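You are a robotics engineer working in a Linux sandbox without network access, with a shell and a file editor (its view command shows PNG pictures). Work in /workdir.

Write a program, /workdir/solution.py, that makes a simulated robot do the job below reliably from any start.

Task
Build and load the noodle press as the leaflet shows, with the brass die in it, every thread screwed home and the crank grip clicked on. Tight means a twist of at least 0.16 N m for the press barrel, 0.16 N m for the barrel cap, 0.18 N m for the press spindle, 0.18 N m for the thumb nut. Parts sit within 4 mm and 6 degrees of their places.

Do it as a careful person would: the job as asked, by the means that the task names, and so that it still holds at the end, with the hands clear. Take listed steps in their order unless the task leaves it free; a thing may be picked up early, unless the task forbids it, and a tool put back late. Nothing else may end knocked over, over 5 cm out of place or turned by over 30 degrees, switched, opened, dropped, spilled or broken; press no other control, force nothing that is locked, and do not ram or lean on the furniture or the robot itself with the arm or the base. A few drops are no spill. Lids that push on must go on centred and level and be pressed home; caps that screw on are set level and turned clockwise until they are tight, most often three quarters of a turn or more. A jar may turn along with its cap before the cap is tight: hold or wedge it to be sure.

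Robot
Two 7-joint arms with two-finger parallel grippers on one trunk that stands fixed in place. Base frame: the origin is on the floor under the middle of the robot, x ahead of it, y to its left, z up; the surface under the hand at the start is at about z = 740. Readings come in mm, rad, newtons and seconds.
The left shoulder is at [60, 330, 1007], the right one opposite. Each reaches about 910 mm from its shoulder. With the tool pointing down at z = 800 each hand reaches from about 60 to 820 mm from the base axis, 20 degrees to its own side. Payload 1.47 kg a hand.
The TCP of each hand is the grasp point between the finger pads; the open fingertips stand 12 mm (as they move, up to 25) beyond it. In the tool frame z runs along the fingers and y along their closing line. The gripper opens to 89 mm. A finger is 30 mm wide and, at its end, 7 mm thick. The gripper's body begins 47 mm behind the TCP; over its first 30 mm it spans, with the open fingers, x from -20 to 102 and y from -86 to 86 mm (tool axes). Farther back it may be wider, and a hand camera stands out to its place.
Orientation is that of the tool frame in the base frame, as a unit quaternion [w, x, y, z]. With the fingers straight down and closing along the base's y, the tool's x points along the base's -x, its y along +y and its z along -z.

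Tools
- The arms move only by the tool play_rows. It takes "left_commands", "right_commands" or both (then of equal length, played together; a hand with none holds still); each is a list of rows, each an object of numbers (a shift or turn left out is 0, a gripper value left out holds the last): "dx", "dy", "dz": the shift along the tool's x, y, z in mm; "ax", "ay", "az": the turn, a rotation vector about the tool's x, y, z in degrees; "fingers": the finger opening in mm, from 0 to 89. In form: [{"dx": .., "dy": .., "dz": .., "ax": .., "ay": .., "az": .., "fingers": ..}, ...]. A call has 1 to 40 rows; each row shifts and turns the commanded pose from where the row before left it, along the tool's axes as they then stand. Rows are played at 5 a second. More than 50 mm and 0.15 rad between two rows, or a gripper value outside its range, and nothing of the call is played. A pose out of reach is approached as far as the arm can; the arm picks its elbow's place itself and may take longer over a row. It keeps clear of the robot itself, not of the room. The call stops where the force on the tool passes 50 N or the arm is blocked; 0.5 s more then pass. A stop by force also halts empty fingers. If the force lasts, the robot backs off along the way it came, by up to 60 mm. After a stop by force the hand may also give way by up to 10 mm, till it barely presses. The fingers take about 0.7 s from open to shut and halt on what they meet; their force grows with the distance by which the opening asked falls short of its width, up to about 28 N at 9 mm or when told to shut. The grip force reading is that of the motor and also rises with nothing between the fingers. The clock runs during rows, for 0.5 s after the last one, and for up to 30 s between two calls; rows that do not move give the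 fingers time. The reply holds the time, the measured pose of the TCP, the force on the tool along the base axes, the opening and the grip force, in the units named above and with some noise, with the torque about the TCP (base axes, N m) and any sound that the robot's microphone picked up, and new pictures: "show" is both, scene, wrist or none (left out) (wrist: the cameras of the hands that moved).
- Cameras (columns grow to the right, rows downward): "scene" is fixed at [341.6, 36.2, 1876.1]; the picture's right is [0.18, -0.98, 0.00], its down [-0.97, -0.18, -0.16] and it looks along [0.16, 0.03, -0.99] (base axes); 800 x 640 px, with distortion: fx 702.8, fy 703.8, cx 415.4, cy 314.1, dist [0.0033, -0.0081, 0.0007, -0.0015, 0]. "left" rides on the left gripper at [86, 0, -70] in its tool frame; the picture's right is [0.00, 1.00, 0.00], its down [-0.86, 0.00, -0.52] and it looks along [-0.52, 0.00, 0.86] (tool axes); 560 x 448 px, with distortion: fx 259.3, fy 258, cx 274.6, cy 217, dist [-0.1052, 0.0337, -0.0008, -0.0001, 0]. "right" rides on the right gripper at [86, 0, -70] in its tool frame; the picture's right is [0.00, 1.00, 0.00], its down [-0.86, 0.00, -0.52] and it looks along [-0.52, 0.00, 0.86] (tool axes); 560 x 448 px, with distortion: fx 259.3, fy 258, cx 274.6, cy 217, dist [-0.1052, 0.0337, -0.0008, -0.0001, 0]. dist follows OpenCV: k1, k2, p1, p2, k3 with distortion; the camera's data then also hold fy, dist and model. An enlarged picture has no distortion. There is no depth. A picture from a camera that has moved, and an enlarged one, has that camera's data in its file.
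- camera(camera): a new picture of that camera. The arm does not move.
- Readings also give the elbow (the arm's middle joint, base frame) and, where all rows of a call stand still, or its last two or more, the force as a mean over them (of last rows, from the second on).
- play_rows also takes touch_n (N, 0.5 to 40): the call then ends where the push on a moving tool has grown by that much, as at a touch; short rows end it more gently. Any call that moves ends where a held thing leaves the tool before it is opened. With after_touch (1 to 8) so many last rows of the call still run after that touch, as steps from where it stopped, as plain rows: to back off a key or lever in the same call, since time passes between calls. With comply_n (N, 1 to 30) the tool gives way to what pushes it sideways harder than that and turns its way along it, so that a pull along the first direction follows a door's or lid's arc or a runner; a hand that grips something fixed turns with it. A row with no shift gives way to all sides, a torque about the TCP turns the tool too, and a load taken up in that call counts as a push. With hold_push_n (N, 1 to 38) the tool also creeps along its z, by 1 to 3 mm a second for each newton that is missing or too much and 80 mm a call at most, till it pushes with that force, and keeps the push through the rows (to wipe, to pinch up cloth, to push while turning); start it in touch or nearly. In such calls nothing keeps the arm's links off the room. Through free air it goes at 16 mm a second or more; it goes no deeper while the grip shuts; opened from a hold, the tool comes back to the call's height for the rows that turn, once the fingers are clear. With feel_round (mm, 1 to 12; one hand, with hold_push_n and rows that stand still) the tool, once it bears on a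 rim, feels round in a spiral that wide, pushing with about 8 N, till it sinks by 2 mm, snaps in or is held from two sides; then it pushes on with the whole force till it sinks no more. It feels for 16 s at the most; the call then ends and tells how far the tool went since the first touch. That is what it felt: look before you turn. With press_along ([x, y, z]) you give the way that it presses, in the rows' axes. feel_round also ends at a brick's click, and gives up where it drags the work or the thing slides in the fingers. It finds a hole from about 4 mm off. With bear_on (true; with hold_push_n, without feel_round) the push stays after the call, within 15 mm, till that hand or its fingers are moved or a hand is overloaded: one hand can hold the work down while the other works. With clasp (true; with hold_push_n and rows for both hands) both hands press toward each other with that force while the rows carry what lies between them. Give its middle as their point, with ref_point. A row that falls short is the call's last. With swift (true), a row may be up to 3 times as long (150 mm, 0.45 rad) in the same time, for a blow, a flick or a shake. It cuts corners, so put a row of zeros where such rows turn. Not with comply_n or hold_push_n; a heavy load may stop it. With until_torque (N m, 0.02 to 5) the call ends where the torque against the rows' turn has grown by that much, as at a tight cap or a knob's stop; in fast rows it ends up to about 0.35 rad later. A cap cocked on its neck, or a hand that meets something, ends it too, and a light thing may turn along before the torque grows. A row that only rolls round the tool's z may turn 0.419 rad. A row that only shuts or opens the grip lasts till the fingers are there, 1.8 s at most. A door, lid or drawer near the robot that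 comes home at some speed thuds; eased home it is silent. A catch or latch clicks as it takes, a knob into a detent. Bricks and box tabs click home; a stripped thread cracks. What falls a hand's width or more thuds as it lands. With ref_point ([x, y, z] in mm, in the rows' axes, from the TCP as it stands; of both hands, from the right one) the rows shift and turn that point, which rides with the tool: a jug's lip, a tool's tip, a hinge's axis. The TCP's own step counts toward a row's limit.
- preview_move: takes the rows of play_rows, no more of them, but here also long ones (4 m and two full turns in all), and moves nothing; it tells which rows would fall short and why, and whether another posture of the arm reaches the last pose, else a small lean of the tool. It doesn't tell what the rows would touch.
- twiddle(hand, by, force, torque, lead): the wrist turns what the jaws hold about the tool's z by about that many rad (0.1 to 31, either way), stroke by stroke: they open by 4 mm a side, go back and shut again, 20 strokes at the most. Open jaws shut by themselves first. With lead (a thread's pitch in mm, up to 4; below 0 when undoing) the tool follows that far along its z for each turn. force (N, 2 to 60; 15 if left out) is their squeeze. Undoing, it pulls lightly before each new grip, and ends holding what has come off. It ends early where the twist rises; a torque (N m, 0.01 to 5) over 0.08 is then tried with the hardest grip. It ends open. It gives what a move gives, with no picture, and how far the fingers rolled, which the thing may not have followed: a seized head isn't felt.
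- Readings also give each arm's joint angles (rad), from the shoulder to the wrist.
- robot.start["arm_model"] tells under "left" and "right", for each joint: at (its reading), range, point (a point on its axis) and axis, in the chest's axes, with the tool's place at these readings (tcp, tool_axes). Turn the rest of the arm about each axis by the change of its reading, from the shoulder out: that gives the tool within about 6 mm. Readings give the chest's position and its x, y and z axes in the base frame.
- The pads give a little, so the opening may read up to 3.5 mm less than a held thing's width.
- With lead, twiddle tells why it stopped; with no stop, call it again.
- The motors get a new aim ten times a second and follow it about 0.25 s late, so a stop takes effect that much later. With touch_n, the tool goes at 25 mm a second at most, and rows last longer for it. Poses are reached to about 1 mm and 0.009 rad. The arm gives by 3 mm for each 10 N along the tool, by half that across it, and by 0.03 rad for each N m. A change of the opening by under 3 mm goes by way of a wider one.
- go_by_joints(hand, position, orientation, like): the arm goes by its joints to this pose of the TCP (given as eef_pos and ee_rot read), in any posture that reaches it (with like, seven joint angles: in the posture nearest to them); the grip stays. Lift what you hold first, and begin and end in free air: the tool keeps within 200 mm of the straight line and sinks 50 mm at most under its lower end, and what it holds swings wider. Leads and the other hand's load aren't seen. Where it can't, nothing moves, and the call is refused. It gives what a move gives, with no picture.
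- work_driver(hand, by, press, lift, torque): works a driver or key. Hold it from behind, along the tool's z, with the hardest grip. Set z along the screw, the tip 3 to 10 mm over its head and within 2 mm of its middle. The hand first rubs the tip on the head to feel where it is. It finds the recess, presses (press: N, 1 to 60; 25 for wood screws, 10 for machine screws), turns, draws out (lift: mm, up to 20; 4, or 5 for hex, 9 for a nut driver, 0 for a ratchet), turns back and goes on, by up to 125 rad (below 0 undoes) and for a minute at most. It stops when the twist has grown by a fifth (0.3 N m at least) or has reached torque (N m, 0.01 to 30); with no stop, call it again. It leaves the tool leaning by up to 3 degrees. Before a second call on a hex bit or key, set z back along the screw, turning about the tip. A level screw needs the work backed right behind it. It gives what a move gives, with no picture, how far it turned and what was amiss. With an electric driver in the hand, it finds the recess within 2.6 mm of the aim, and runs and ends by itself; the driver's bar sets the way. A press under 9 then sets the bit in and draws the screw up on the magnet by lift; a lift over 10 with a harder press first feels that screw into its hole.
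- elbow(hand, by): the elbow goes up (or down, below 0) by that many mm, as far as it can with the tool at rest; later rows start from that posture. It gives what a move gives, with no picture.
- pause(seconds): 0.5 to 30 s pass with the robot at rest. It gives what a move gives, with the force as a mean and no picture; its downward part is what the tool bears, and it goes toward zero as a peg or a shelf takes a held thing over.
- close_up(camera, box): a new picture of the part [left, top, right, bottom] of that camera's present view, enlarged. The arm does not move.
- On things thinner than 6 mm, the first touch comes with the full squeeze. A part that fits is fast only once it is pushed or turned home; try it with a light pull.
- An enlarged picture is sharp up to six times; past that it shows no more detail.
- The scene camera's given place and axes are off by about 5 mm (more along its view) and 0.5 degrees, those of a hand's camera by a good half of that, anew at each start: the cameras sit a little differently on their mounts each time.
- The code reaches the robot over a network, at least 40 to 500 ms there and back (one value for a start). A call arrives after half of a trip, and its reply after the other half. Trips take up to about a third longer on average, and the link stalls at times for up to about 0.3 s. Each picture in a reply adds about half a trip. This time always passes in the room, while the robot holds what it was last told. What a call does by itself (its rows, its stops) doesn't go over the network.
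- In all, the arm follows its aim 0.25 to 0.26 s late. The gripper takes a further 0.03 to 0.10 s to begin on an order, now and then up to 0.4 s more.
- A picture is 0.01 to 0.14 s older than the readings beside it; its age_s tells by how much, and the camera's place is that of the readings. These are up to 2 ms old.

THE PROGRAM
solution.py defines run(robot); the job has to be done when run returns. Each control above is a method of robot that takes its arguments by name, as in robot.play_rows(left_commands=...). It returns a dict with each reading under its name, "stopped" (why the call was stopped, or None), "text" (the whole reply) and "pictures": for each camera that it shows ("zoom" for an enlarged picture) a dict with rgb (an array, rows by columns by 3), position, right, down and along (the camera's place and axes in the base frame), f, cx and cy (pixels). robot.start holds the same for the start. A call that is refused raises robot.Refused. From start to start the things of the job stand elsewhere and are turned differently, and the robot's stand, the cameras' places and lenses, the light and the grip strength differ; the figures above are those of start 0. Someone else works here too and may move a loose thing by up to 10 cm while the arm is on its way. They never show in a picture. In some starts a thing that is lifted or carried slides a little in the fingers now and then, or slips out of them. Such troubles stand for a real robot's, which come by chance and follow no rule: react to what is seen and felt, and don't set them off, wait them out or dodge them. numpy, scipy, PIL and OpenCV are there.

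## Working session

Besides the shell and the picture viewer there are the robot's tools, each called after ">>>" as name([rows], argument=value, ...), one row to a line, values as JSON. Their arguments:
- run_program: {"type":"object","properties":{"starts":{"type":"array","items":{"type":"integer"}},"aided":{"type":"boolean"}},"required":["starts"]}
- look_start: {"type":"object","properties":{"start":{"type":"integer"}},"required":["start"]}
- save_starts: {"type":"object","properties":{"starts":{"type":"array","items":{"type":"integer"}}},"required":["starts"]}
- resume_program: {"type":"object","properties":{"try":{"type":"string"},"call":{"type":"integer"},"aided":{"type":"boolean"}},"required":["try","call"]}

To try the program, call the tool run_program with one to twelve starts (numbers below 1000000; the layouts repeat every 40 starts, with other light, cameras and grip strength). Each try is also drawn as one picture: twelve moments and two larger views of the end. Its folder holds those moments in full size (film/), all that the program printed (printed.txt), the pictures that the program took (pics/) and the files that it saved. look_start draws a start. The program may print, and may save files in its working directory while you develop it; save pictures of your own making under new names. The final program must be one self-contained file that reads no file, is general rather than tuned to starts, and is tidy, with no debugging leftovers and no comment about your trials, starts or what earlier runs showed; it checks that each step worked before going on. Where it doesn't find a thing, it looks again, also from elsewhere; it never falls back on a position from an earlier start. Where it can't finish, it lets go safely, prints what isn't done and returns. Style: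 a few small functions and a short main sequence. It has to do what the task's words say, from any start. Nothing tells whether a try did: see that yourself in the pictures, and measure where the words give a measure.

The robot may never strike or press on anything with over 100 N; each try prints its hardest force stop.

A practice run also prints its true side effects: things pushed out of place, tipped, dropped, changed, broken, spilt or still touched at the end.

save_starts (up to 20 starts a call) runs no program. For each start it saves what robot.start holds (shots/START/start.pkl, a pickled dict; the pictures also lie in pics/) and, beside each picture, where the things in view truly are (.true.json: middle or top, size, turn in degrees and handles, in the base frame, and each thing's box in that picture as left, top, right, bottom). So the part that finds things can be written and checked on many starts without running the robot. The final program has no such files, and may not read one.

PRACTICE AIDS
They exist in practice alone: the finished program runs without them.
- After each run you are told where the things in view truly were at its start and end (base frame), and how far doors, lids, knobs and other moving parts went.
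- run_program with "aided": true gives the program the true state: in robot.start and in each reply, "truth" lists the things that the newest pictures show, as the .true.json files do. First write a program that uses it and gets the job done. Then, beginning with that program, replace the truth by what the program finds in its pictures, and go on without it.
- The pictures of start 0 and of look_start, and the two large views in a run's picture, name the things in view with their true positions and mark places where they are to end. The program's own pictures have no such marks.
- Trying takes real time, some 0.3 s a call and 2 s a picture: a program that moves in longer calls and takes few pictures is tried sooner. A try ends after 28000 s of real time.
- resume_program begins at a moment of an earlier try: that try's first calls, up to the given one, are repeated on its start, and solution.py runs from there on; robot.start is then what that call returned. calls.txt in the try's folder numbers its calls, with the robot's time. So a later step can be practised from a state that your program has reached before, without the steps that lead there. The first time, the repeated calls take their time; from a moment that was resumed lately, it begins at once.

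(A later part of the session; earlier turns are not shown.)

>>> run_program(starts=[42,43,45,49,54,55,57,59,80,87,92,96], aided=true)

```text
start 42: the program ran to its end; ended at 2001 s after 962 calls; force stops 0; side effects: none; picture: runs/029_start42/film.png
truly, at the start (base frame, mm): catch bowl middle [413.0, 20.0, 763.0], turned 165.0 degrees; fine die middle [803.0, 312.0, 747.0], turned -118.0 degrees; slotted die middle [681.0, 452.0, 747.0], turned 48.0 degrees; coarse die middle [448.0, 208.0, 747.0], turned -26.0 degrees; rice dough middle [705.0, -296.0, 769.0], turned 23.0 degrees; press piston middle [478.0, -233.0, 755.0], turned 68.0 degrees; press crank middle [579.0, -249.0, 759.0], turned 67.0 degrees; press barrel middle [669.0, 273.0, 792.0], turned -137.0 degrees; barrel cap middle [673.0, 137.0, 754.0], turned 75.0 degrees; press spindle middle [702.0, -40.0, 799.0], turned -89.0 degrees; thumb nut middle [841.0, 75.0, 747.0], turned 118.0 degrees; crank grip middle [703.0, -125.0, 791.0], turned -89.0 degrees; dough saucer middle [540.0, -130.0, 747.0], turned -90.0 degrees; spindle rack middle [703.0, -85.0, 761.0], turned -89.0 degrees
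truly, at the end (base frame, mm): catch bowl middle [567.0, 100.0, 783.0], turned -148.0 degrees; slotted die middle [565.0, 214.0, 762.0], turned 108.0 degrees; coarse die middle [564.0, -15.0, 762.0], turned 34.0 degrees; rice dough middle [566.0, 99.0, 888.0], turned 46.0 degrees; press piston middle [356.0, 81.0, 755.0], turned 140.0 degrees; press crank middle [579.0, -249.0, 759.0], turned 67.0 degrees; press barrel middle [565.0, 100.0, 898.0], turned 13.0 degrees; barrel cap middle [673.0, 137.0, 754.0], turned 75.0 degrees; press spindle middle [702.0, -40.0, 799.0], turned -89.0 degrees; thumb nut middle [374.0, 1.0, 747.0], turned 112.0 degrees; crank grip middle [703.0, -125.0, 791.0], turned -89.0 degrees
ran t2001 r3291 events 6 BAD piston[-208  -19 -177]t129 cap[ 109   37 -198]t0 spindle[ 138 -140 -202]t0 (6) crank yaw 67.0

start 43: the program ran to its end; ended at 1435 s after 616 calls; force stops 0; side effects: none; picture: runs/029_start43/film.png
truly, at the start (base frame, mm): catch bowl middle [413.0, 246.0, 763.0], turned 161.0 degrees; fine die middle [640.0, -2.0, 747.0], turned -60.0 degrees; slotted die middle [542.0, 298.0, 747.0], turned 37.0 degrees; coarse die middle [537.0, 147.0, 747.0], turned -52.0 degrees; rice dough middle [379.0, -95.0, 769.0], turned -126.0 degrees; press piston middle [324.0, -363.0, 755.0], turned 97.0 degrees; press crank middle [801.0, -360.0, 759.0], turned -50.0 degrees; press barrel middle [358.0, 94.0, 792.0], turned -3.0 degrees; barrel cap middle [678.0, -507.0, 754.0], turned 107.0 degrees; press spindle middle [667.0, -172.0, 799.0], turned -111.0 degrees; thumb nut middle [740.0, -144.0, 747.0], turned 171.0 degrees; crank grip middle [636.0, -251.0, 791.0], turned -111.0 degrees; dough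 saucer middle [490.0, -330.0, 747.0], turned -90.0 degrees; spindle rack middle [651.0, -214.0, 761.0], turned -111.0 degrees
truly, at the end (base frame, mm): catch bowl middle [517.0, -100.0, 783.0], turned 68.0 degrees; fine die middle [514.0, -100.0, 852.0], turned -60.0 degrees; slotted die middle [514.0, 15.0, 762.0], turned -39.0 degrees; coarse die middle [515.0, -214.0, 762.0], turned 173.0 degrees; rice dough middle [515.0, -101.0, 888.0], turned -85.0 degrees; press crank middle [519.0, -134.0, 1047.0], turned -84.0 degrees; press barrel middle [515.0, -100.0, 898.0], turned 146.0 degrees; barrel cap middle [515.0, -100.0, 953.0], turned 152.0 degrees; press spindle middle [515.0, -100.0, 1001.0], turned -149.0 degrees; thumb nut middle [515.0, -100.0, 1048.0], turned 118.0 degrees; crank grip middle [522.0, -169.0, 1061.0], turned -88.0 degrees
ran t1434 r2485 events 0 BAD crank[5 0 0]t0 grip[8 1 0]t0 (2) crank yaw -84.0

start 45: the program ran to its end; ended at 1465 s after 582 calls; force stops 0; side effects: none; picture: runs/029_start45/film.png
truly, at the start (base frame, mm): catch bowl middle [517.0, 178.0, 763.0], turned 106.0 degrees; fine die middle [681.0, 73.0, 747.0], turned -98.0 degrees; slotted die middle [502.0, 291.0, 747.0], turned 89.0 degrees; coarse die middle [639.0, 162.0, 747.0], turned -145.0 degrees; rice dough middle [325.0, -332.0, 769.0], turned -43.0 degrees; press piston middle [461.0, -440.0, 755.0], turned -90.0 degrees; press crank middle [673.0, -35.0, 759.0], turned 158.0 degrees; press barrel middle [574.0, 391.0, 792.0], turned -173.0 degrees; barrel cap middle [594.0, -284.0, 754.0], turned -101.0 degrees; press spindle middle [701.0, -121.0, 799.0], turned -82.0 degrees; thumb nut middle [795.0, -48.0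, 747.0], turned -10.0 degrees; crank grip middle [712.0, -205.0, 791.0], turned -82.0 degrees; dough saucer middle [490.0, -280.0, 747.0], turned -90.0 degrees
truly, at the end (base frame, mm): catch bowl middle [517.0, -50.0, 783.0], turned 42.0 degrees; slotted die middle [516.0, 65.0, 762.0], turned 180.0 degrees; coarse die middle [514.0, -166.0, 762.0], turned -116.0 degrees; press crank middle [511.0, -84.0, 1047.0], turned -98.0 degrees; press barrel middle [515.0, -50.0, 898.0], turned -38.0 degrees; barrel cap middle [515.0, -50.0, 953.0], turned -72.0 degrees; press spindle middle [515.0, -50.0, 1001.0], turned -119.0 degrees; thumb nut middle [515.0, -50.0, 1048.0], turned -65.0 degrees; crank grip middle [506.0, -119.0, 1061.0], turned -58.0 degrees
ran t1464 r2555 events 0 BAD grip[-8  1  0]t0 (1) crank yaw -98.0

start 49: the program ran to its end; ended at 1563 s after 685 calls; force stops 0; side effects: none; picture: runs/029_start49/film.png
truly, at the start (base frame, mm): catch bowl middle [562.0, 488.0, 763.0], turned -138.0 degrees; fine die middle [734.0, 225.0, 747.0], turned -80.0 degrees; slotted die middle [286.0, 152.0, 747.0], turned 107.0 degrees; coarse die middle [679.0, 360.0, 747.0], turned 119.0 degrees; rice dough middle [852.0, -254.0, 769.0], turned 130.0 degrees; press piston middle [289.0, -59.0, 755.0], turned -1.0 degrees; press crank middle [689.0, -10.0, 759.0], turned 144.0 degrees; press barrel middle [511.0, 298.0, 792.0], turned -11.0 degrees; barrel cap middle [582.0, -344.0, 754.0], turned 59.0 degrees; press spindle middle [615.0, -142.0, 799.0], turned -82.0 degrees; thumb nut middle [783.0, -163.0, 747.0], turned 55.0 degrees; crank grip middle [626.0, -227.0, 791.0], turned -82.0 degrees; dough saucer middle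 [490.0, -230.0, 747.0], turned -90.0 degrees; spindle rack middle [621.0, -187.0, 761.0], turned -82.0 degrees
truly, at the end (base frame, mm): catch bowl middle [516.0, -2.0, 783.0], turned 8.0 degrees; slotted die middle [516.0, 114.0, 762.0], turned 137.0 degrees; coarse die middle [515.0, -115.0, 762.0], turned 33.0 degrees; press piston middle [515.0, -1.0, 932.0], turned 31.0 degrees; press crank middle [517.0, -34.0, 1047.0], turned -86.0 degrees; press barrel middle [515.0, 0.0, 898.0], turned 139.0 degrees; barrel cap middle [515.0, 0.0, 953.0], turned 91.0 degrees; press spindle middle [515.0, 0.0, 1001.0], turned -127.0 degrees; thumb nut middle [515.0, 0.0, 1048.0], turned 15.0 degrees; crank grip middle [520.0, -70.0, 1061.0], turned -76.0 degrees
ran t1563 r2799 events 3 BAD grip[4 0 0]t0 (1) crank yaw -86.0

start 54: the program ran to its end; ended at 1408 s after 620 calls; force stops 0; side effects: none; picture: runs/029_start54/film.png
truly, at the start (base frame, mm): catch bowl middle [638.0, 330.0, 763.0], turned 5.0 degrees; fine die middle [712.0, 70.0, 747.0], turned -41.0 degrees; slotted die middle [695.0, 176.0, 747.0], turned 56.0 degrees; coarse die middle [333.0, 171.0, 747.0], turned 60.0 degrees; rice dough middle [434.0, -389.0, 769.0], turned -81.0 degrees; press piston middle [668.0, -328.0, 755.0], turned 142.0 degrees; press crank middle [852.0, -195.0, 759.0], turned -72.0 degrees; press barrel middle [756.0, -116.0, 792.0], turned 160.0 degrees; barrel cap middle [651.0, -27.0, 754.0], turned 68.0 degrees; press spindle middle [647.0, -138.0, 799.0], turned -102.0 degrees; thumb nut middle [593.0, -296.0, 747.0], turned -44.0 degrees; crank grip middle [629.0, -221.0, 791.0], turned -102.0 degrees; dough saucer middle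 [490.0, -280.0, 747.0], turned -90.0 degrees
truly, at the end (base frame, mm): catch bowl middle [516.0, -50.0, 783.0], turned -88.0 degrees; fine die middle [515.0, -51.0, 852.0], turned -72.0 degrees; slotted die middle [515.0, 64.0, 762.0], turned -19.0 degrees; coarse die middle [515.0, -164.0, 762.0], turned -90.0 degrees; press crank middle [515.0, -84.0, 1047.0], turned -91.0 degrees; press barrel middle [515.0, -50.0, 898.0], turned -5.0 degrees; barrel cap middle [515.0, -50.0, 953.0], turned 76.0 degrees; press spindle middle [515.0, -50.0, 1001.0], turned -141.0 degrees; thumb nut middle [515.0, -50.0, 1048.0], turned -51.0 degrees; crank grip middle [514.0, -120.0, 1061.0], turned -89.0 degrees
ran t1408 r2506 events 2 GOOD crank yaw -91.0

start 55: the program ran to its end; ended at 1355 s after 599 calls; force stops 0; side effects: none; picture: runs/029_start55/film.png
truly, at the start (base frame, mm): catch bowl middle [429.0, 64.0, 763.0], turned 121.0 degrees; fine die middle [665.0, 27.0, 747.0], turned -30.0 degrees; slotted die middle [602.0, 382.0, 747.0], turned 76.0 degrees; coarse die middle [728.0, 311.0, 747.0], turned 56.0 degrees; rice dough middle [843.0, -121.0, 769.0], turned 27.0 degrees; press piston middle [368.0, -60.0, 755.0], turned -23.0 degrees; press crank middle [799.0, -213.0, 759.0], turned -86.0 degrees; press barrel middle [600.0, 273.0, 792.0], turned 27.0 degrees; barrel cap middle [604.0, -412.0, 754.0], turned 143.0 degrees; press spindle middle [692.0, -151.0, 799.0], turned -114.0 degrees; thumb nut middle [412.0, -397.0, 747.0], turned 152.0 degrees; crank grip middle [658.0, -229.0, 791.0], turned -114.0 degrees; dough saucer middle [540.0, -230.0, 747.0], turned -90.0 degrees
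truly, at the end (base frame, mm): catch bowl middle [567.0, 0.0, 783.0], turned 71.0 degrees; slotted die middle [566.0, 114.0, 762.0], turned 30.0 degrees; coarse die middle [564.0, -115.0, 762.0], turned -34.0 degrees; press crank middle [566.0, -34.0, 1047.0], turned -88.0 degrees; press barrel middle [565.0, 0.0, 898.0], turned 176.0 degrees; barrel cap middle [565.0, 0.0, 953.0], turned -171.0 degrees; press spindle middle [565.0, 0.0, 1001.0], turned -157.0 degrees; thumb nut middle [565.0, 0.0, 1048.0], turned 171.0 degrees; crank grip middle [568.0, -70.0, 1061.0], turned -88.0 degrees
ran t1355 r2425 events 0 GOOD crank yaw -88.0

start 57: the program ran to its end; ended at 1310 s after 586 calls; force stops 0; side effects: none; picture: runs/029_start57/film.png
truly, at the start (base frame, mm): catch bowl middle [595.0, 289.0, 763.0], turned 92.0 degrees; fine die middle [715.0, 25.0, 747.0], turned 5.0 degrees; slotted die middle [562.0, 477.0, 747.0], turned -131.0 degrees; coarse die middle [754.0, 297.0, 747.0], turned 9.0 degrees; rice dough middle [624.0, 73.0, 769.0], turned 9.0 degrees; press piston middle [770.0, -217.0, 755.0], turned 135.0 degrees; press crank middle [613.0, -271.0, 759.0], turned -79.0 degrees; press barrel middle [332.0, 55.0, 792.0], turned 151.0 degrees; barrel cap middle [352.0, -54.0, 754.0], turned -167.0 degrees; press spindle middle [618.0, -33.0, 799.0], turned -84.0 degrees; thumb nut middle [819.0, -100.0, 747.0], turned 63.0 degrees; crank grip middle [627.0, -118.0, 791.0], turned -84.0 degrees; dough saucer middle [490.0, -180.0, 747.0], turned -90.0 degrees; spindle rack middle [623.0, -78.0, 761.0], turned -84.0 degrees
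truly, at the end (base frame, mm): catch bowl middle [517.0, 50.0, 783.0], turned 16.0 degrees; slotted die middle [515.0, 165.0, 762.0], turned -57.0 degrees; coarse die middle [514.0, -66.0, 762.0], turned 84.0 degrees; press crank middle [514.0, 16.0, 1047.0], turned -93.0 degrees; press barrel middle [515.0, 50.0, 898.0], turned -14.0 degrees; barrel cap middle [515.0, 50.0, 953.0], turned -166.0 degrees; press spindle middle [515.0, 50.0, 1001.0], turned -116.0 degrees; thumb nut middle [515.0, 50.0, 1048.0], turned 66.0 degrees; crank grip middle [512.0, -20.0, 1061.0], turned -72.0 degrees
ran t1310 r2341 events 0 GOOD crank yaw -93.0

start 59: the program ran to its end; ended at 1581 s after 628 calls; force stops 0; side effects: none; picture: runs/029_start59/film.png
truly, at the start (base frame, mm): catch bowl middle [426.0, 144.0, 763.0], turned -157.0 degrees; fine die middle [707.0, 87.0, 747.0], turned 105.0 degrees; slotted die middle [733.0, 237.0, 747.0], turned -144.0 degrees; coarse die middle [666.0, -39.0, 747.0], turned -61.0 degrees; rice dough middle [403.0, -309.0, 769.0], turned 70.0 degrees; press piston middle [504.0, -526.0, 755.0], turned 110.0 degrees; press crank middle [900.0, -345.0, 759.0], turned -154.0 degrees; press barrel middle [637.0, 206.0, 792.0], turned 179.0 degrees; barrel cap middle [841.0, -175.0, 754.0], turned 158.0 degrees; press spindle middle [684.0, -183.0, 799.0], turned -102.0 degrees; thumb nut middle [798.0, -502.0, 747.0], turned 113.0 degrees; crank grip middle [666.0, -266.0, 791.0], turned -102.0 degrees; dough saucer middle [540.0, -330.0, 747.0], turned -90.0 degrees; spindle rack middle [675.0, -227.0, 761.0], turned -102.0 degrees
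truly, at the end (base frame, mm): catch bowl middle [566.0, -100.0, 783.0], turned 141.0 degrees; slotted die middle [565.0, 14.0, 762.0], turned -113.0 degrees; coarse die middle [566.0, -215.0, 762.0], turned -165.0 degrees; press crank middle [565.0, -134.0, 1047.0], turned -91.0 degrees; press barrel middle [565.0, -100.0, 898.0], turned -31.0 degrees; barrel cap middle [565.0, -100.0, 953.0], turned 173.0 degrees; press spindle middle [565.0, -100.0, 1001.0], turned -131.0 degrees; thumb nut middle [565.0, -100.0, 1048.0], turned 166.0 degrees; crank grip middle [564.0, -170.0, 1061.0], turned -89.0 degrees
ran t1580 r2773 events 1 GOOD crank yaw -91.0

start 80: the program ran to its end; ended at 1517 s after 491 calls; force stops 0; side effects: none; picture: runs/029_start80/film.png
truly, at the start (base frame, mm): catch bowl middle [391.0, 216.0, 763.0], turned -60.0 degrees; fine die middle [484.0, 483.0, 747.0], turned 169.0 degrees; slotted die middle [661.0, 257.0, 747.0], turned -3.0 degrees; coarse die middle [580.0, 240.0, 747.0], turned -93.0 degrees; rice dough middle [341.0, -232.0, 769.0], turned -139.0 degrees; press piston middle [699.0, -208.0, 755.0], turned 46.0 degrees; press crank middle [603.0, -245.0, 759.0], turned -179.0 degrees; press barrel middle [648.0, 358.0, 792.0], turned -26.0 degrees; barrel cap middle [834.0, -15.0, 754.0], turned 0.0 degrees; press spindle middle [658.0, 54.0, 799.0], turned -111.0 degrees; thumb nut middle [736.0, 38.0, 747.0], turned 93.0 degrees; crank grip middle [628.0, -26.0, 791.0], turned -111.0 degrees; dough saucer middle [490.0, -180.0, 747.0], turned -90.0 degrees; spindle rack middle [642.0, 12.0, 761.0], turned -111.0 degrees
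truly, at the end (base frame, mm): catch bowl middle [391.0, 216.0, 763.0], turned -60.0 degrees; fine die middle [484.0, 483.0, 747.0], turned 169.0 degrees; slotted die middle [516.0, 166.0, 762.0], turned 178.0 degrees; coarse die middle [515.0, -61.0, 765.0], turned -70.0 degrees; rice dough middle [341.0, -232.0, 769.0], turned -139.0 degrees; press piston middle [699.0, -208.0, 755.0], turned 46.0 degrees; press crank middle [603.0, -245.0, 759.0], turned -179.0 degrees; press barrel middle [648.0, 358.0, 792.0], turned -26.0 degrees; barrel cap middle [834.0, -15.0, 754.0], turned 0.0 degrees; press spindle middle [658.0, 54.0, 799.0], turned -111.0 degrees; thumb nut middle [736.0, 38.0, 747.0], turned 93.0 degrees; crank grip middle [628.0, -26.0, 791.0], turned -111.0 degrees
ran t1516 r2553 events 8 BAD die[0 5 3]t174 bowl[-124  167  -20]t0 die[ -31  434 -105]t0 (11) crank yaw -179.0

start 87: the program ran to its end; ended at 1222 s after 455 calls; force stops 0; side effects: np die is still touched; picture: runs/029_start87/film.png
truly, at the start (base frame, mm): catch bowl middle [602.0, 195.0, 763.0], turned 3.0 degrees; fine die middle [783.0, -75.0, 747.0], turned -128.0 degrees; slotted die middle [744.0, 265.0, 747.0], turned 37.0 degrees; coarse die middle [698.0, 56.0, 747.0], turned 171.0 degrees; rice dough middle [492.0, -326.0, 769.0], turned -157.0 degrees; press piston middle [624.0, -348.0, 755.0], turned 65.0 degrees; press crank middle [743.0, -190.0, 759.0], turned -174.0 degrees; press barrel middle [497.0, 322.0, 792.0], turned -131.0 degrees; barrel cap middle [745.0, -282.0, 754.0], turned -83.0 degrees; press spindle middle [616.0, -139.0, 799.0], turned -81.0 degrees; thumb nut middle [643.0, -19.0, 747.0], turned -117.0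 degrees; crank grip middle [629.0, -223.0, 791.0], turned -81.0 degrees; dough saucer middle [490.0, -230.0, 747.0], turned -90.0 degrees; spindle rack middle [623.0, -183.0, 761.0], turned -81.0 degrees
truly, at the end (base frame, mm): catch bowl middle [515.0, 1.0, 783.0], turned -111.0 degrees; fine die middle [157.0, 143.0, 747.0], turned 147.0 degrees; slotted die middle [516.0, 114.0, 762.0], turned 79.0 degrees; coarse die middle [514.0, -114.0, 762.0], turned -129.0 degrees; rice dough middle [492.0, -326.0, 769.0], turned -157.0 degrees; press piston middle [624.0, -348.0, 755.0], turned 65.0 degrees; press crank middle [743.0, -190.0, 759.0], turned -174.0 degrees; press barrel middle [497.0, 322.0, 792.0], turned -131.0 degrees; barrel cap middle [745.0, -282.0, 754.0], turned -83.0 degrees; press spindle middle [616.0, -139.0, 799.0], turned -81.0 degrees; thumb nut middle [643.0, -19.0, 747.0], turned -117.0 degrees; crank grip middle [629.0, -223.0, 791.0], turned -81.0 degrees
ran t1221 r2263 events 7 BAD die[-357  144 -105]t180 barrel[ -17  323 -106]t0 dough[ -22 -325 -119]t0 (9) crank yaw -174.0

start 92: the program ran to its end; ended at 2097 s after 1020 calls; force stops 0; side effects: none; picture: runs/029_start92/film.png
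truly, at the start (base frame, mm): catch bowl middle [559.0, 209.0, 763.0], turned 177.0 degrees; fine die middle [720.0, 385.0, 747.0], turned -46.0 degrees; slotted die middle [694.0, 52.0, 747.0], turned -60.0 degrees; coarse die middle [586.0, 345.0, 747.0], turned 58.0 degrees; rice dough middle [352.0, -43.0, 769.0], turned -8.0 degrees; press piston middle [781.0, -204.0, 755.0], turned 123.0 degrees; press crank middle [796.0, -303.0, 759.0], turned 154.0 degrees; press barrel middle [812.0, 10.0, 792.0], turned 90.0 degrees; barrel cap middle [457.0, 41.0, 754.0], turned 48.0 degrees; press spindle middle [690.0, -48.0, 799.0], turned -84.0 degrees; thumb nut middle [694.0, -216.0, 747.0], turned -169.0 degrees; crank grip middle [699.0, -132.0, 791.0], turned -84.0 degrees
truly, at the end (base frame, mm): catch bowl middle [566.0, 0.0, 783.0], turned 165.0 degrees; slotted die middle [565.0, 114.0, 762.0], turned -3.0 degrees; coarse die middle [565.0, -115.0, 762.0], turned -62.0 degrees; rice dough middle [566.0, -1.0, 888.0], turned -16.0 degrees; press piston middle [343.0, -34.0, 755.0], turned -125.0 degrees; press crank middle [796.0, -303.0, 759.0], turned 154.0 degrees; press barrel middle [565.0, 0.0, 898.0], turned -90.0 degrees; barrel cap middle [457.0, 41.0, 754.0], turned 48.0 degrees; press spindle middle [690.0, -48.0, 799.0], turned -84.0 degrees; thumb nut middle [694.0, -216.0, 747.0], turned -169.0 degrees; crank grip middle [699.0, -132.0, 791.0], turned -84.0 degrees; dough saucer middle [540.0, -230.0, 747.0], turned -90.0 degrees; spindle rack middle [695.0, -92.0, 761.0], turned -84.0 degrees
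RuntimeError('dev time limit') t2097 r3305 events 6 BAD piston[-221  -33 -177]t0 cap[-107   42 -198]t0 spindle[ 126  -47 -202]t0 (6) crank yaw 154.0

start 96: the program ran to its end; ended at 1579 s after 688 calls; force stops 0; side effects: np head is still touched; picture: runs/029_start96/film.png
truly, at the start (base frame, mm): catch bowl middle [388.0, 137.0, 763.0], turned -19.0 degrees; fine die middle [611.0, 86.0, 747.0], turned -175.0 degrees; slotted die middle [615.0, 407.0, 747.0], turned 76.0 degrees; coarse die middle [450.0, 255.0, 747.0], turned -15.0 degrees; rice dough middle [689.0, 10.0, 769.0], turned -2.0 degrees; press piston middle [648.0, -258.0, 755.0], turned -49.0 degrees; press crank middle [762.0, -294.0, 759.0], turned 13.0 degrees; press barrel middle [793.0, -46.0, 792.0], turned 105.0 degrees; barrel cap middle [361.0, -56.0, 754.0], turned 176.0 degrees; press spindle middle [666.0, -62.0, 799.0], turned -88.0 degrees; thumb nut middle [762.0, -177.0, 747.0], turned 49.0 degrees; crank grip middle [669.0, -146.0, 791.0], turned -88.0 degrees; dough saucer middle [490.0, -230.0, 747.0], turned -90.0 degrees
truly, at the end (base frame, mm): catch bowl middle [516.0, 1.0, 783.0], turned 92.0 degrees; slotted die middle [517.0, 115.0, 762.0], turned 146.0 degrees; coarse die middle [515.0, -115.0, 762.0], turned -1.0 degrees; press piston middle [514.0, 0.0, 932.0], turned -17.0 degrees; press crank middle [762.0, -294.0, 759.0], turned 13.0 degrees; press barrel middle [515.0, 0.0, 898.0], turned -60.0 degrees; barrel cap middle [335.0, 6.0, 826.0], turned -7.0 degrees; press spindle middle [666.0, -62.0, 799.0], turned -88.0 degrees; thumb nut middle [762.0, -177.0, 747.0], turned 49.0 degrees; crank grip middle [669.0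, -146.0, 791.0], turned -88.0 degrees; dough saucer middle [490.0, -230.0, 747.0], turned -90.0 degrees; spindle rack middle [667.0, -107.0, 761.0], turned -88.0 degrees
ran t1579 r2679 events 10 BAD cap[-179    7 -126]t95 spindle[ 152  -61 -202]t0 crank[ 248 -259 -288]t0 (5) crank yaw 13.0
```

```bash
cd /workdir; grep -n "piston" runs/029_start42/trace.txt | head -3; awk '/^take.*piston/{f=1} f' runs/029_start42/trace.txt | cut -c1-210 | head -90
```

```text
56:take t619 r1195 #324 press piston
57: see#41 t646 take press piston q0.03 mid[ 475.5 -239.9  755.5] yaw0 change[-3.6 -5.1] T[435, -205, 755] yaw63 tilt0 z[740, 771]
58:!! the press piston is not where it was
take t619 r1195 #324 press piston
 see#41 t646 take press piston q0.03 mid[ 475.5 -239.9  755.5] yaw0 change[-3.6 -5.1] T[435, -205, 755] yaw63 tilt0 z[740, 771]
!! the press piston is not where it was
Trying again, because the press piston is not where it was.
recover t646 r1243 #336
look_for t655 r1291 #339 press piston
 see#43 t680 is_home press piston q0.14 mid[566.8  95.8 932.5] yaw-0 change[ 2.3 -3.3] T[435, -205, 755] yaw63 tilt0 z[740, 771]
 locate#47 t709 press piston q0.69 from[ 432. -205.  756.] mid[ 433.6 -205.2  736.4] slant180 (12s) T[435, -205, 755] yaw63 tilt0 z[740, 771]
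take t709 r1391 #357 press piston
 see#49 t736 take press piston q0.67 mid[ 433.7 -205.7  736.4] yaw95 change[ 0.  -0.6  4.4] T[435, -205, 755] yaw63 tilt0 z[740, 771]
  took right [ 439. -204.  817.   20.  -15.   -0.] 45.7 J [ 0.1  0.2  0.3  2.2 -0.1  1.   0. ]
set_down t748 r1448 #373 right [ 439. -204.  817.   20.  -15.   -0.]
   [377 t760] play_ro touch_n=4 [359.2, 95.2, 772.0] F [-0.1, 0.8, 0.0] 45.7 stopped in row 19 (right hand): TOUCH; the commanded pose now lies on the row's line, as far along as 
look_for t765 r1476 #381 press piston
 see#50 t770 is_home press piston q0.15 mid[566.4  96.3 932.5] yaw-0 change[ 2.4 -3.6] T[353, 80, 755] yaw-170 tilt129 z[721, 790]
 locate#54 t800 press piston q0.64 from[350.  82. 756.] mid[352.8  79.1 754.9] slant130 (15s) T[353, 80, 755] yaw-170 tilt129 z[721, 790]
take t800 r1547 #399 press piston
 see#56 t828 take press piston q0.49 mid[351.7  78.4 754.9] yaw50 change[-1.2 -0.5  1.2] T[353, 80, 755] yaw-170 tilt129 z[721, 790]
   [417 t843] play_ro [348.2, 74.7, 828.5] F [-0.1, 0.0, 0.2] 0.0 stopped in row 4 (left hand): the held thing left the tool
!! the press piston slipped out of the fingers
Trying again, because the press piston slipped out of the fingers.
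recover t846 r1614 #421
look_for t858 r1647 #424 press piston
 see#58 t880 is_home press piston q0.13 mid[562.4  98.5 932.5] yaw-0 change[-2.1 -0.5] T[417, 110, 755] yaw10 tilt0 z[740, 771]
 locate#62 t909 press piston q0.77 from[414. 111. 756.] mid[416.5 109.  736.5] slant180 (10s) T[417, 110, 755] yaw10 tilt0 z[740, 771]
take t909 r1730 #442 press piston
 see#64 t944 take press piston q0.65 mid[416.5 109.  736.5] yaw-168 change[-0.  -0.1  6. ] T[417, 110, 755] yaw10 tilt0 z[740, 771]
   [467 t962] play_ro [419.4, 113.6, 818.2] F [-0.2, 0.1, 0.1] 0.0 stopped in row 4 (right hand): the held thing left the tool
!! the press piston slipped out of the fingers
Trying again, because the press piston slipped out of the fingers.
recover t965 r1800 #471
look_for t975 r1830 #474 press piston
 see#66 t992 is_home press piston q0.14 mid[567.5 100.5 932.5] yaw-0 change[3.  1.5] T[418, 110, 755] yaw11 tilt0 z[740, 771]
 locate#70 t1020 press piston q0.75 from[415. 111. 756.] mid[417.4 108.7 736.7] slant180 (6s) T[418, 110, 755] yaw11 tilt0 z[740, 771]
take t1020 r1896 #492 press piston
 see#72 t1046 take press piston q0.64 mid[417.6 109.4 736.7] yaw24 change[0.2 0.7 8.4] T[418, 110, 755] yaw11 tilt0 z[740, 771]
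  took right [418. 115. 818.  84. -15.   0.] 46.2 J [ 0.9  0.7  0.1  1.5 -0.2  1.2 -0.4]
set_down t1059 r1944 #511 right [418. 115. 818.  84. -15.   0.]
   [517 t1072] play_ro touch_n=4 [359.1, 94.6, 773.8] F [0.6, -0.1, 0.3] 46.2 stopped in row 18 (right hand): TOUCH; the commanded pose now lies on the row's line, as far along as 
look_for t1078 r1972 #521 press piston
 see#73 t1083 is_home press piston q0.14 mid[563.5  96.4 932.5] yaw-0 change[-0.4 -3.4] T[354, 74, 756] yaw-39 tilt129 z[724, 787]
 locate#77 t1111 press piston q0.66 from[353.  75. 756.] mid[353.7  73.6 754.9] slant131 (5s) T[354, 74, 756] yaw-39 tilt129 z[724, 787]
take t1111 r2023 #539 press piston
 see#79 t1132 take press piston q0.58 mid[353.7  74.2 754.9] yaw42 change[-0.1  0.7  0.9] T[354, 74, 756] yaw-39 tilt129 z[724, 787]
  took left [ 354.   75.  829. -138.  -26.   -0.] 46.3 J [ 1.   0.  -0.   2.5 -0.7  0.8 -1. ]
set_down t1145 r2065 #555 left [ 354.   75.  829. -138.  -26.   -0.]
   [560 t1160] play_ro touch_n=4 [354.6, 108.2, 766.6] F [-0.2, 0.3, 0.6] 46.3 stopped in row 18 (left hand): TOUCH; the commanded pose now lies on the row's line, as far along as t
look_for t1165 r2099 #564 press piston
 see#80 t1182 is_home press piston q0.14 mid[567.1  96.  932.5] yaw-0 change[ 2.5 -3.1] T[365, 113, 755] yaw102 tilt0 z[740, 771]
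 locate#84 t1210 press piston q0.77 from[362. 114. 756.] mid[365.  111.9 736.5] slant180 (7s) T[365, 113, 755] yaw102 tilt0 z[740, 771]
take t1210 r2168 #585 press piston
 see#86 t1237 take press piston q0.66 mid[365.2 112.3 736.5] yaw67 change[0.2 0.4 4.4] T[365, 113, 755] yaw102 tilt0 z[740, 771]
  took right [367. 117. 817.  67. -15.   0.] 46.4 J [ 1.   0.6  0.   1.6 -0.1  1.2 -0.2]
set_down t1250 r2221 #605 right [367. 117. 817.  67. -15.   0.]
   [610 t1262] play_ro touch_n=4 [358.6, 95.5, 773.0] F [0.4, 0.7, 0.9] 46.4 stopped in row 19 (right hand): TOUCH; the commanded pose now lies on the row's line, as far along as 
look_for t1267 r2246 #614 press piston
 see#87 t1273 is_home press piston q0.15 mid[566.1  93.2 932.5] yaw-0 change[ 2.2 -6.6] T[340, 84, 756] yaw-173 tilt129 z[727, 785]
 locate#91 t1301 press piston q0.66 from[339.  85. 756.] mid[340.4  82.8 754.9] slant130 (10s) T[340, 84, 756] yaw-173 tilt129 z[727, 785]
take t1301 r2308 #632 press piston
!! the press piston is out of the hands' reach
Trying again, because the press piston is out of the hands' reach.
recover t1301 r2308 #632
look_for t1313 r2343 #635 press piston
 see#93 t1334 is_home press piston q0.14 mid[567.5 100.7 932.5] yaw-0 change[2.9 1.6] T[340, 84, 756] yaw-173 tilt129 z[727, 785]
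 locate#97 t1362 press piston q0.61 from[339.  85. 756.] mid[340.3  82.7 754.9] slant130 (8s) T[340, 84, 756] yaw-173 tilt129 z[727, 785]
take t1362 r2412 #653 press piston
 see#99 t1388 take press piston q0.55 mid[340.   83.1 754.9] yaw95 change[-0.6  0.4  1.2] T[340, 84, 756] yaw-173 tilt129 z[727, 785]
  took left [340.  84. 829. -85. -25.   0.] 45.9 J [ 1.   0.2 -0.2  2.3 -0.3  1.1 -0.5]
set_down t1400 r2460 #669 left [340.  84. 829. -85. -25.   0.]
   [674 t1414] play_ro touch_n=4 [353.2, 108.4, 766.6] F [-0.7, -0.4, 1.8] 45.9 stopped in row 18 (left hand): TOUCH; the commanded pose now lies on the row's line, as far along as t
look_for t1420 r2490 #678 press piston
 see#100 t1424 is_home press piston q0.13 mid[562.7  98.9 932.5] yaw-0 change[-1.9 -0.2] T[369, 119, 755] yaw-66 tilt0 z[740, 771]
 locate#104 t1452 press piston q0.74 from[366. 120. 756.] mid[369.3 118.4 736.7] slant180 (7s) T[369, 119, 755] yaw-66 tilt0 z[740, 771]
take t1452 r2549 #695 press piston
 see#106 t1482 take press piston q0.63 mid[369.4 119.  736.7] yaw99 change[0.1 0.6 8.3] T[369, 119, 755] yaw-66 tilt0 z[740, 771]
  took right [371. 124. 818.  69. -15.  -0.] 45.4 J [ 1.   0.6  0.   1.6 -0.1  1.2 -0.2]
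set_down t1497 r2606 #717 right [371. 124. 818.  69. -15.  -0.]
   [722 t1509] play_ro touch_n=4 [359.1, 94.3, 773.8] F [-0.4, 0.2, 0.1] 45.4 stopped in row 18 (right hand): TOUCH; the commanded pose now lies on the row's line, as far along as 
look_for t1514 r2635 #726 press piston
 see#107 t1520 is_home press piston q0.15 mid[566.4  96.2 932.5] yaw-0 change[ 2.4 -3.6] T[353, 85, 756] yaw2 tilt129 z[720, 791]
 locate#111 t1549 press piston q0.66 from[351.  87. 756.] mid[352.7  84.2 755.1] slant130 (5s) T[353, 85, 756] yaw2 tilt129 z[720, 791]
take t1549 r2687 #744 press piston
 see#113 t1573 take press piston q0.48 mid[351.6  82.9 755.1] yaw60 change[-1.2 -1.2  0.5] T[353, 85, 756] yaw2 tilt129 z[720, 791]
  took left [ 350.   80.  829. -120.  -40.   -0.] 46.2 J [ 1.1  0.2 -0.1  2.3 -0.7  1.1 -0.6]
set_down t1591 r2735 #765 left [ 350.   80.  829. -120.  -40.   -0.]
   [769 t1604] play_ro touch_n=4 [356.5, 110.2, 773.6] F [-0.8, 0.1, 0.7] 46.2 stopped in row 13 (left hand): TOUCH; the commanded pose now lies on the row's line, as far along as t
look_for t1609 r2760 #773 press piston
 see#114 t1613 is_home press piston q0.15 mid[566.8  96.1 932.5] yaw-0 change[ 2.3 -2.9] T[371, 118, 755] yaw75 tilt0 z[740, 771]
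 locate#118 t1641 press piston q0.73 from[368. 119. 756.] mid[370.5 117.5 736.4] slant180 (7s) T[371, 118, 755] yaw75 tilt0 z[740, 771]
take t1641 r2812 #790 press piston
```

```bash
cd /workdir; for s in 43 45 49; do awk '/^screw.*nut/{f=1} f' runs/029_start$s/trace.txt | cut -c1-210 | head -14; echo; done; tail -qn 2 runs/029_start*/trace.txt | grep JOINTS | cut -c1-260
```

```text
screw t1142 r1979 #517 thumb nut
   [530 t1220] twiddle by=30.0 [515.2, -100.1, 1072.1] F [-0.1, 0.7, -0.9] 42.0 fingers rolled: 18.5 | strokes: 7
   [531 t1269] twiddle by=11.712385965949352 [514.8, -100.5, 1070.0] F [-0.6, -0.2, 0.5] 42.0 fingers rolled: 11.711 | strokes: 5
true_crank t1272 r2220 #533 right [ 515. -100. 1105.  -81.   -0.    1.]
   [564 t1354] twiddle by=30.0 [515.3, -100.5, 1069.3] F [0.2, 0.2, -0.4] 43.4 fingers rolled: 8.081 | strokes: 5 | stopped: the twist at the wrist rose to the torque asked for
 see#61 t1360 is_home thumb nut q0.36 mid[ 514.7  -99.9 1047.5] yaw0 change[0.4 0. ] T[515, -100, 1048] yaw117 tilt0 z[1040, 1055]
 see#62 t1360 find_crank press crank q0.43 mid[ 518.4 -133.4 1047.5] yaw-84 change[0.8 0.3 5.6] T[519, -134, 1047] yaw-84 tilt0 z[1028, 1067]
take t1360 r2359 #570 crank grip
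 see#64 t1375 take crank grip q0.46 mid[ 635.3 -251.5  791. ] yaw67 change[ 0.1 -0. ] T[636, -251, 791] yaw-111 tilt0 z[770, 812]
  took right [ 635. -251.  896.    7.    0.    0.] 22.9 J [ 0.1  0.4  0.   1.7 -0.   1.   0. ]
 see#65 t1397 find_crank press crank q0.47 mid[ 518.6 -133.6 1047.5] yaw-84 change[ 0.  -0.3  0.2] T[519, -134, 1047] yaw-84 tilt0 z[1028, 1067]
 see#66 t1397 check_load crank grip q0.37 mid[ 521.9 -168.5 1103.4] yaw30 change[1.9] T[522, -168, 1105] yaw-88 tilt0 z[1084, 1126]
insert t1397 r2415 #593 right [ 522. -169. 1129.   30.    0.    0.]
   [599 t1411] play_ro touch_n=4 [521.1, -170.0, 1085.5] F [1.0, -0.3, 0.0] 22.9 heard: snap | stopped in row 33 (right hand): TOUCH; the commanded pose now lies on the row's line, as far along as 

screw t1192 r2075 #509 thumb nut
   [516 t1264] twiddle by=30.0 [514.7, -50.4, 1073.2] F [-0.6, -0.1, 0.6] 42.0 fingers rolled: 18.326 | strokes: 7
   [517 t1313] twiddle by=11.886385965949351 [515.2, -49.6, 1071.4] F [0.1, 0.2, 0.3] 42.0 fingers rolled: 11.886 | strokes: 5
true_crank t1316 r2303 #519 right [ 515.  -50. 1107.  -81.    1.   -0.]
   [534 t1384] twiddle by=30.0 [515.4, -50.9, 1070.2] F [0.8, -0.4, -0.1] 45.4 fingers rolled: 8.308 | strokes: 5 | stopped: the twist at the wrist rose to the torque asked for
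 see#59 t1392 is_home thumb nut q0.36 mid[ 514.4  -50.6 1047.5] yaw0 change[ 0.7 -0.2] T[515, -50, 1048] yaw-66 tilt0 z[1040, 1055]
 see#60 t1392 find_crank press crank q0.43 mid[ 509.8  -84.1 1047.5] yaw-98 change[ 1.  -0.2 -8.3] T[510, -83, 1047] yaw-98 tilt0 z[1028, 1067]
take t1392 r2431 #540 crank grip
 see#62 t1407 take crank grip q0.44 mid[ 711.3 -205.7  791. ] yaw97 change[-0.7  0. ] T[712, -205, 791] yaw-82 tilt0 z[770, 812]
  took right [ 711. -206.  856.    7.    0.    0.] 22.8 J [ 0.2  0.8 -0.   1.2  0.   1.1  0.1]
 see#63 t1426 find_crank press crank q0.48 mid[ 509.6  -84.2 1047.5] yaw-99 change[-0.  -0.1 -0.3] T[510, -83, 1047] yaw-98 tilt0 z[1028, 1067]
 see#64 t1426 check_load crank grip q0.35 mid[ 505.2 -120.4 1104.2] yaw30 change[2.9] T[506, -120, 1105] yaw-59 tilt1 z[1084, 1126]
insert t1426 r2483 #561 right [ 505. -120. 1129.   30.    0.    0.]
   [566 t1440] play_ro touch_n=4 [504.1, -119.6, 1085.2] F [-0.6, -0.1, 3.1] 22.8 heard: snap

screw t1277 r2324 #593 thumb nut
   [603 t1351] twiddle by=30.0 [514.8, 0.0, 1073.5] F [0.0, -0.5, -0.8] 42.1 fingers rolled: 18.85 | strokes: 7
   [604 t1400] twiddle by=11.36238596594935 [515.1, -0.0, 1070.4] F [-0.9, -1.1, 0.1] 42.1 fingers rolled: 11.362 | strokes: 5
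true_crank t1402 r2557 #606 right [ 515.    0. 1107.  -51.    1.   -0.]
   [632 t1485] twiddle by=30.0 [515.0, 0.5, 1069.2] F [-1.4, 0.8, 0.7] 44.9 fingers rolled: 8.203 | strokes: 5 | stopped: the twist at the wrist rose to the torque asked for
 see#80 t1491 is_home thumb nut q0.37 mid[ 514.3   -0.6 1047.5] yaw-0 change[-0.2 -0.1] T[515, 0, 1048] yaw15 tilt0 z[1040, 1055]
 see#81 t1491 find_crank press crank q0.41 mid[ 516.6  -34.1 1047.5] yaw-87 change[-1.1  0.3  3.4] T[517, -34, 1047] yaw-87 tilt0 z[1028, 1067]
take t1491 r2682 #638 crank grip
 see#83 t1514 take crank grip q0.43 mid[ 626.6 -227.1  791. ] yaw98 change[-1.1  1. ] T[626, -227, 791] yaw-82 tilt0 z[770, 812]
  took right [ 627. -227.  856.    8.   -0.    0.] 22.9 J [ 0.2  0.5  0.   1.7 -0.   0.9  0.1]
 see#84 t1534 find_crank press crank q0.48 mid[ 517.2  -34.2 1047.5] yaw-86 change[ 0.  -0.2  1. ] T[517, -34, 1047] yaw-87 tilt0 z[1028, 1067]
 see#85 t1534 check_load crank grip q0.32 mid[ 518.5  -70.  1106.8] yaw15 change[4.8] T[518, -70, 1107] yaw-76 tilt0 z[1086, 1128]
insert t1534 r2739 #667 right [ 518.  -70. 1129.   15.    0.    0.]
  inserted True [ 519.9  -70.4 1038.3] aim [ 520.   -70.1 1040. ] J [ 0.4  0.2  0.2  1.5 -0.   1.5  0.3]

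JOINTS [  -3.    -1.2   -0.9    0.8   -1.4   -1.2   -2.5 -459.5] [  1.4   1.4   2.8   2.7   0.6   2.3   2.9 573.2] {'play_rows': 765, 'go_by_joints': 36, 'camera': 52, 'elbow': 15, 'close_up': 93, 'twiddle': 1}
JOINTS [  -1.2   -1.2   -0.7    1.    -0.9    0.1   -2.5 -500. ] [  1.3   1.    0.6   2.7   0.8   2.1   2.7 469.7] {'play_rows': 531, 'go_by_joints': 8, 'camera': 27, 'elbow': 3, 'close_up': 40, 'twiddle': 7}
JOINTS [  -0.9   -1.2   -0.7    0.7   -1.1    0.3   -2.5 -430. ] [  1.2   1.1   0.7   2.5   1.1   2.1   2.7 488.4] {'play_rows': 494, 'go_by_joints': 12, 'camera': 25, 'elbow': 4, 'close_up': 40, 'twiddle': 7}
JOINTS [  -0.8   -1.1   -0.8    0.9   -1.2    0.4   -2.4 -407.8] [  1.1   1.2   0.8   2.4   0.4   2.    2.8 459.7] {'play_rows': 568, 'go_by_joints': 15, 'camera': 34, 'elbow': 9, 'close_up': 52, 'twiddle': 7}
JOINTS [  -0.9   -1.2   -0.8    0.9   -1.1    0.2   -2.7 -466.2] [  1.2   1.1   0.9   2.6   1.2   2.1   2.7 459.4] {'play_rows': 518, 'go_by_joints': 10, 'camera': 31, 'elbow': 6, 'close_up': 48, 'twiddle': 7}
JOINTS [  -0.8   -1.1   -0.7    0.8   -1.1    0.3   -2.4 -406.1] [  1.1   1.1   0.7   2.7   0.5   2.1   2.8 438.1] {'play_rows': 513, 'go_by_joints': 10, 'camera': 25, 'elbow': 4, 'close_up': 40, 'twiddle': 7}
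JOINTS [  -0.8   -1.2   -0.8    0.9   -1.3    0.3   -2.7 -414.1] [  1.5   1.1   0.5   2.6   0.3   2.1   2.1 515.8] {'play_rows': 498, 'go_by_joints': 10, 'camera': 25, 'elbow': 6, 'close_up': 40, 'twiddle': 7}
JOINTS [  -1.4   -1.2   -0.7    0.8   -1.     0.1   -2.5 -498.1] [  1.3   1.1   0.8   2.7   1.4   2.1   2.7 464.4] {'play_rows': 531, 'go_by_joints': 10, 'camera': 31, 'elbow': 5, 'close_up': 44, 'twiddle': 7}
JOINTS [  -1.3   -1.2   -0.9    1.1   -0.5    0.6   -2.6 -416.5] [  1.4   0.7   0.8   2.5   1.2   2.1   2.1 484.6] {'play_rows': 318, 'go_by_joints': 37, 'camera': 60, 'elbow': 23, 'close_up': 53}
JOINTS [  -1.    -1.1   -0.8    0.9   -1.2    0.4   -2.4 -464.5] [  1.4   1.2   0.8   2.4   0.4   2.    2.1 440. ] {'play_rows': 313, 'go_by_joints': 34, 'camera': 59, 'elbow': 17, 'close_up': 32}
JOINTS [  -0.8   -1.2   -2.1    0.8   -1.9    0.3   -2.8 -573. ] [  2.4   1.1   0.7   2.7   1.4   2.    2.8 465.1] {'play_rows': 814, 'go_by_joints': 37, 'camera': 55, 'elbow': 14, 'close_up': 99, 'twiddle': 1}
JOINTS [  -3.    -1.2   -2.7    0.8   -1.6   -0.8   -2.4 -495.6] [  3.1   1.4   2.8   2.7   0.6   2.3   2.9 564.8] {'play_rows': 551, 'go_by_joints': 23, 'camera': 37, 'elbow': 14, 'close_up': 62, 'twiddle': 1}
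```

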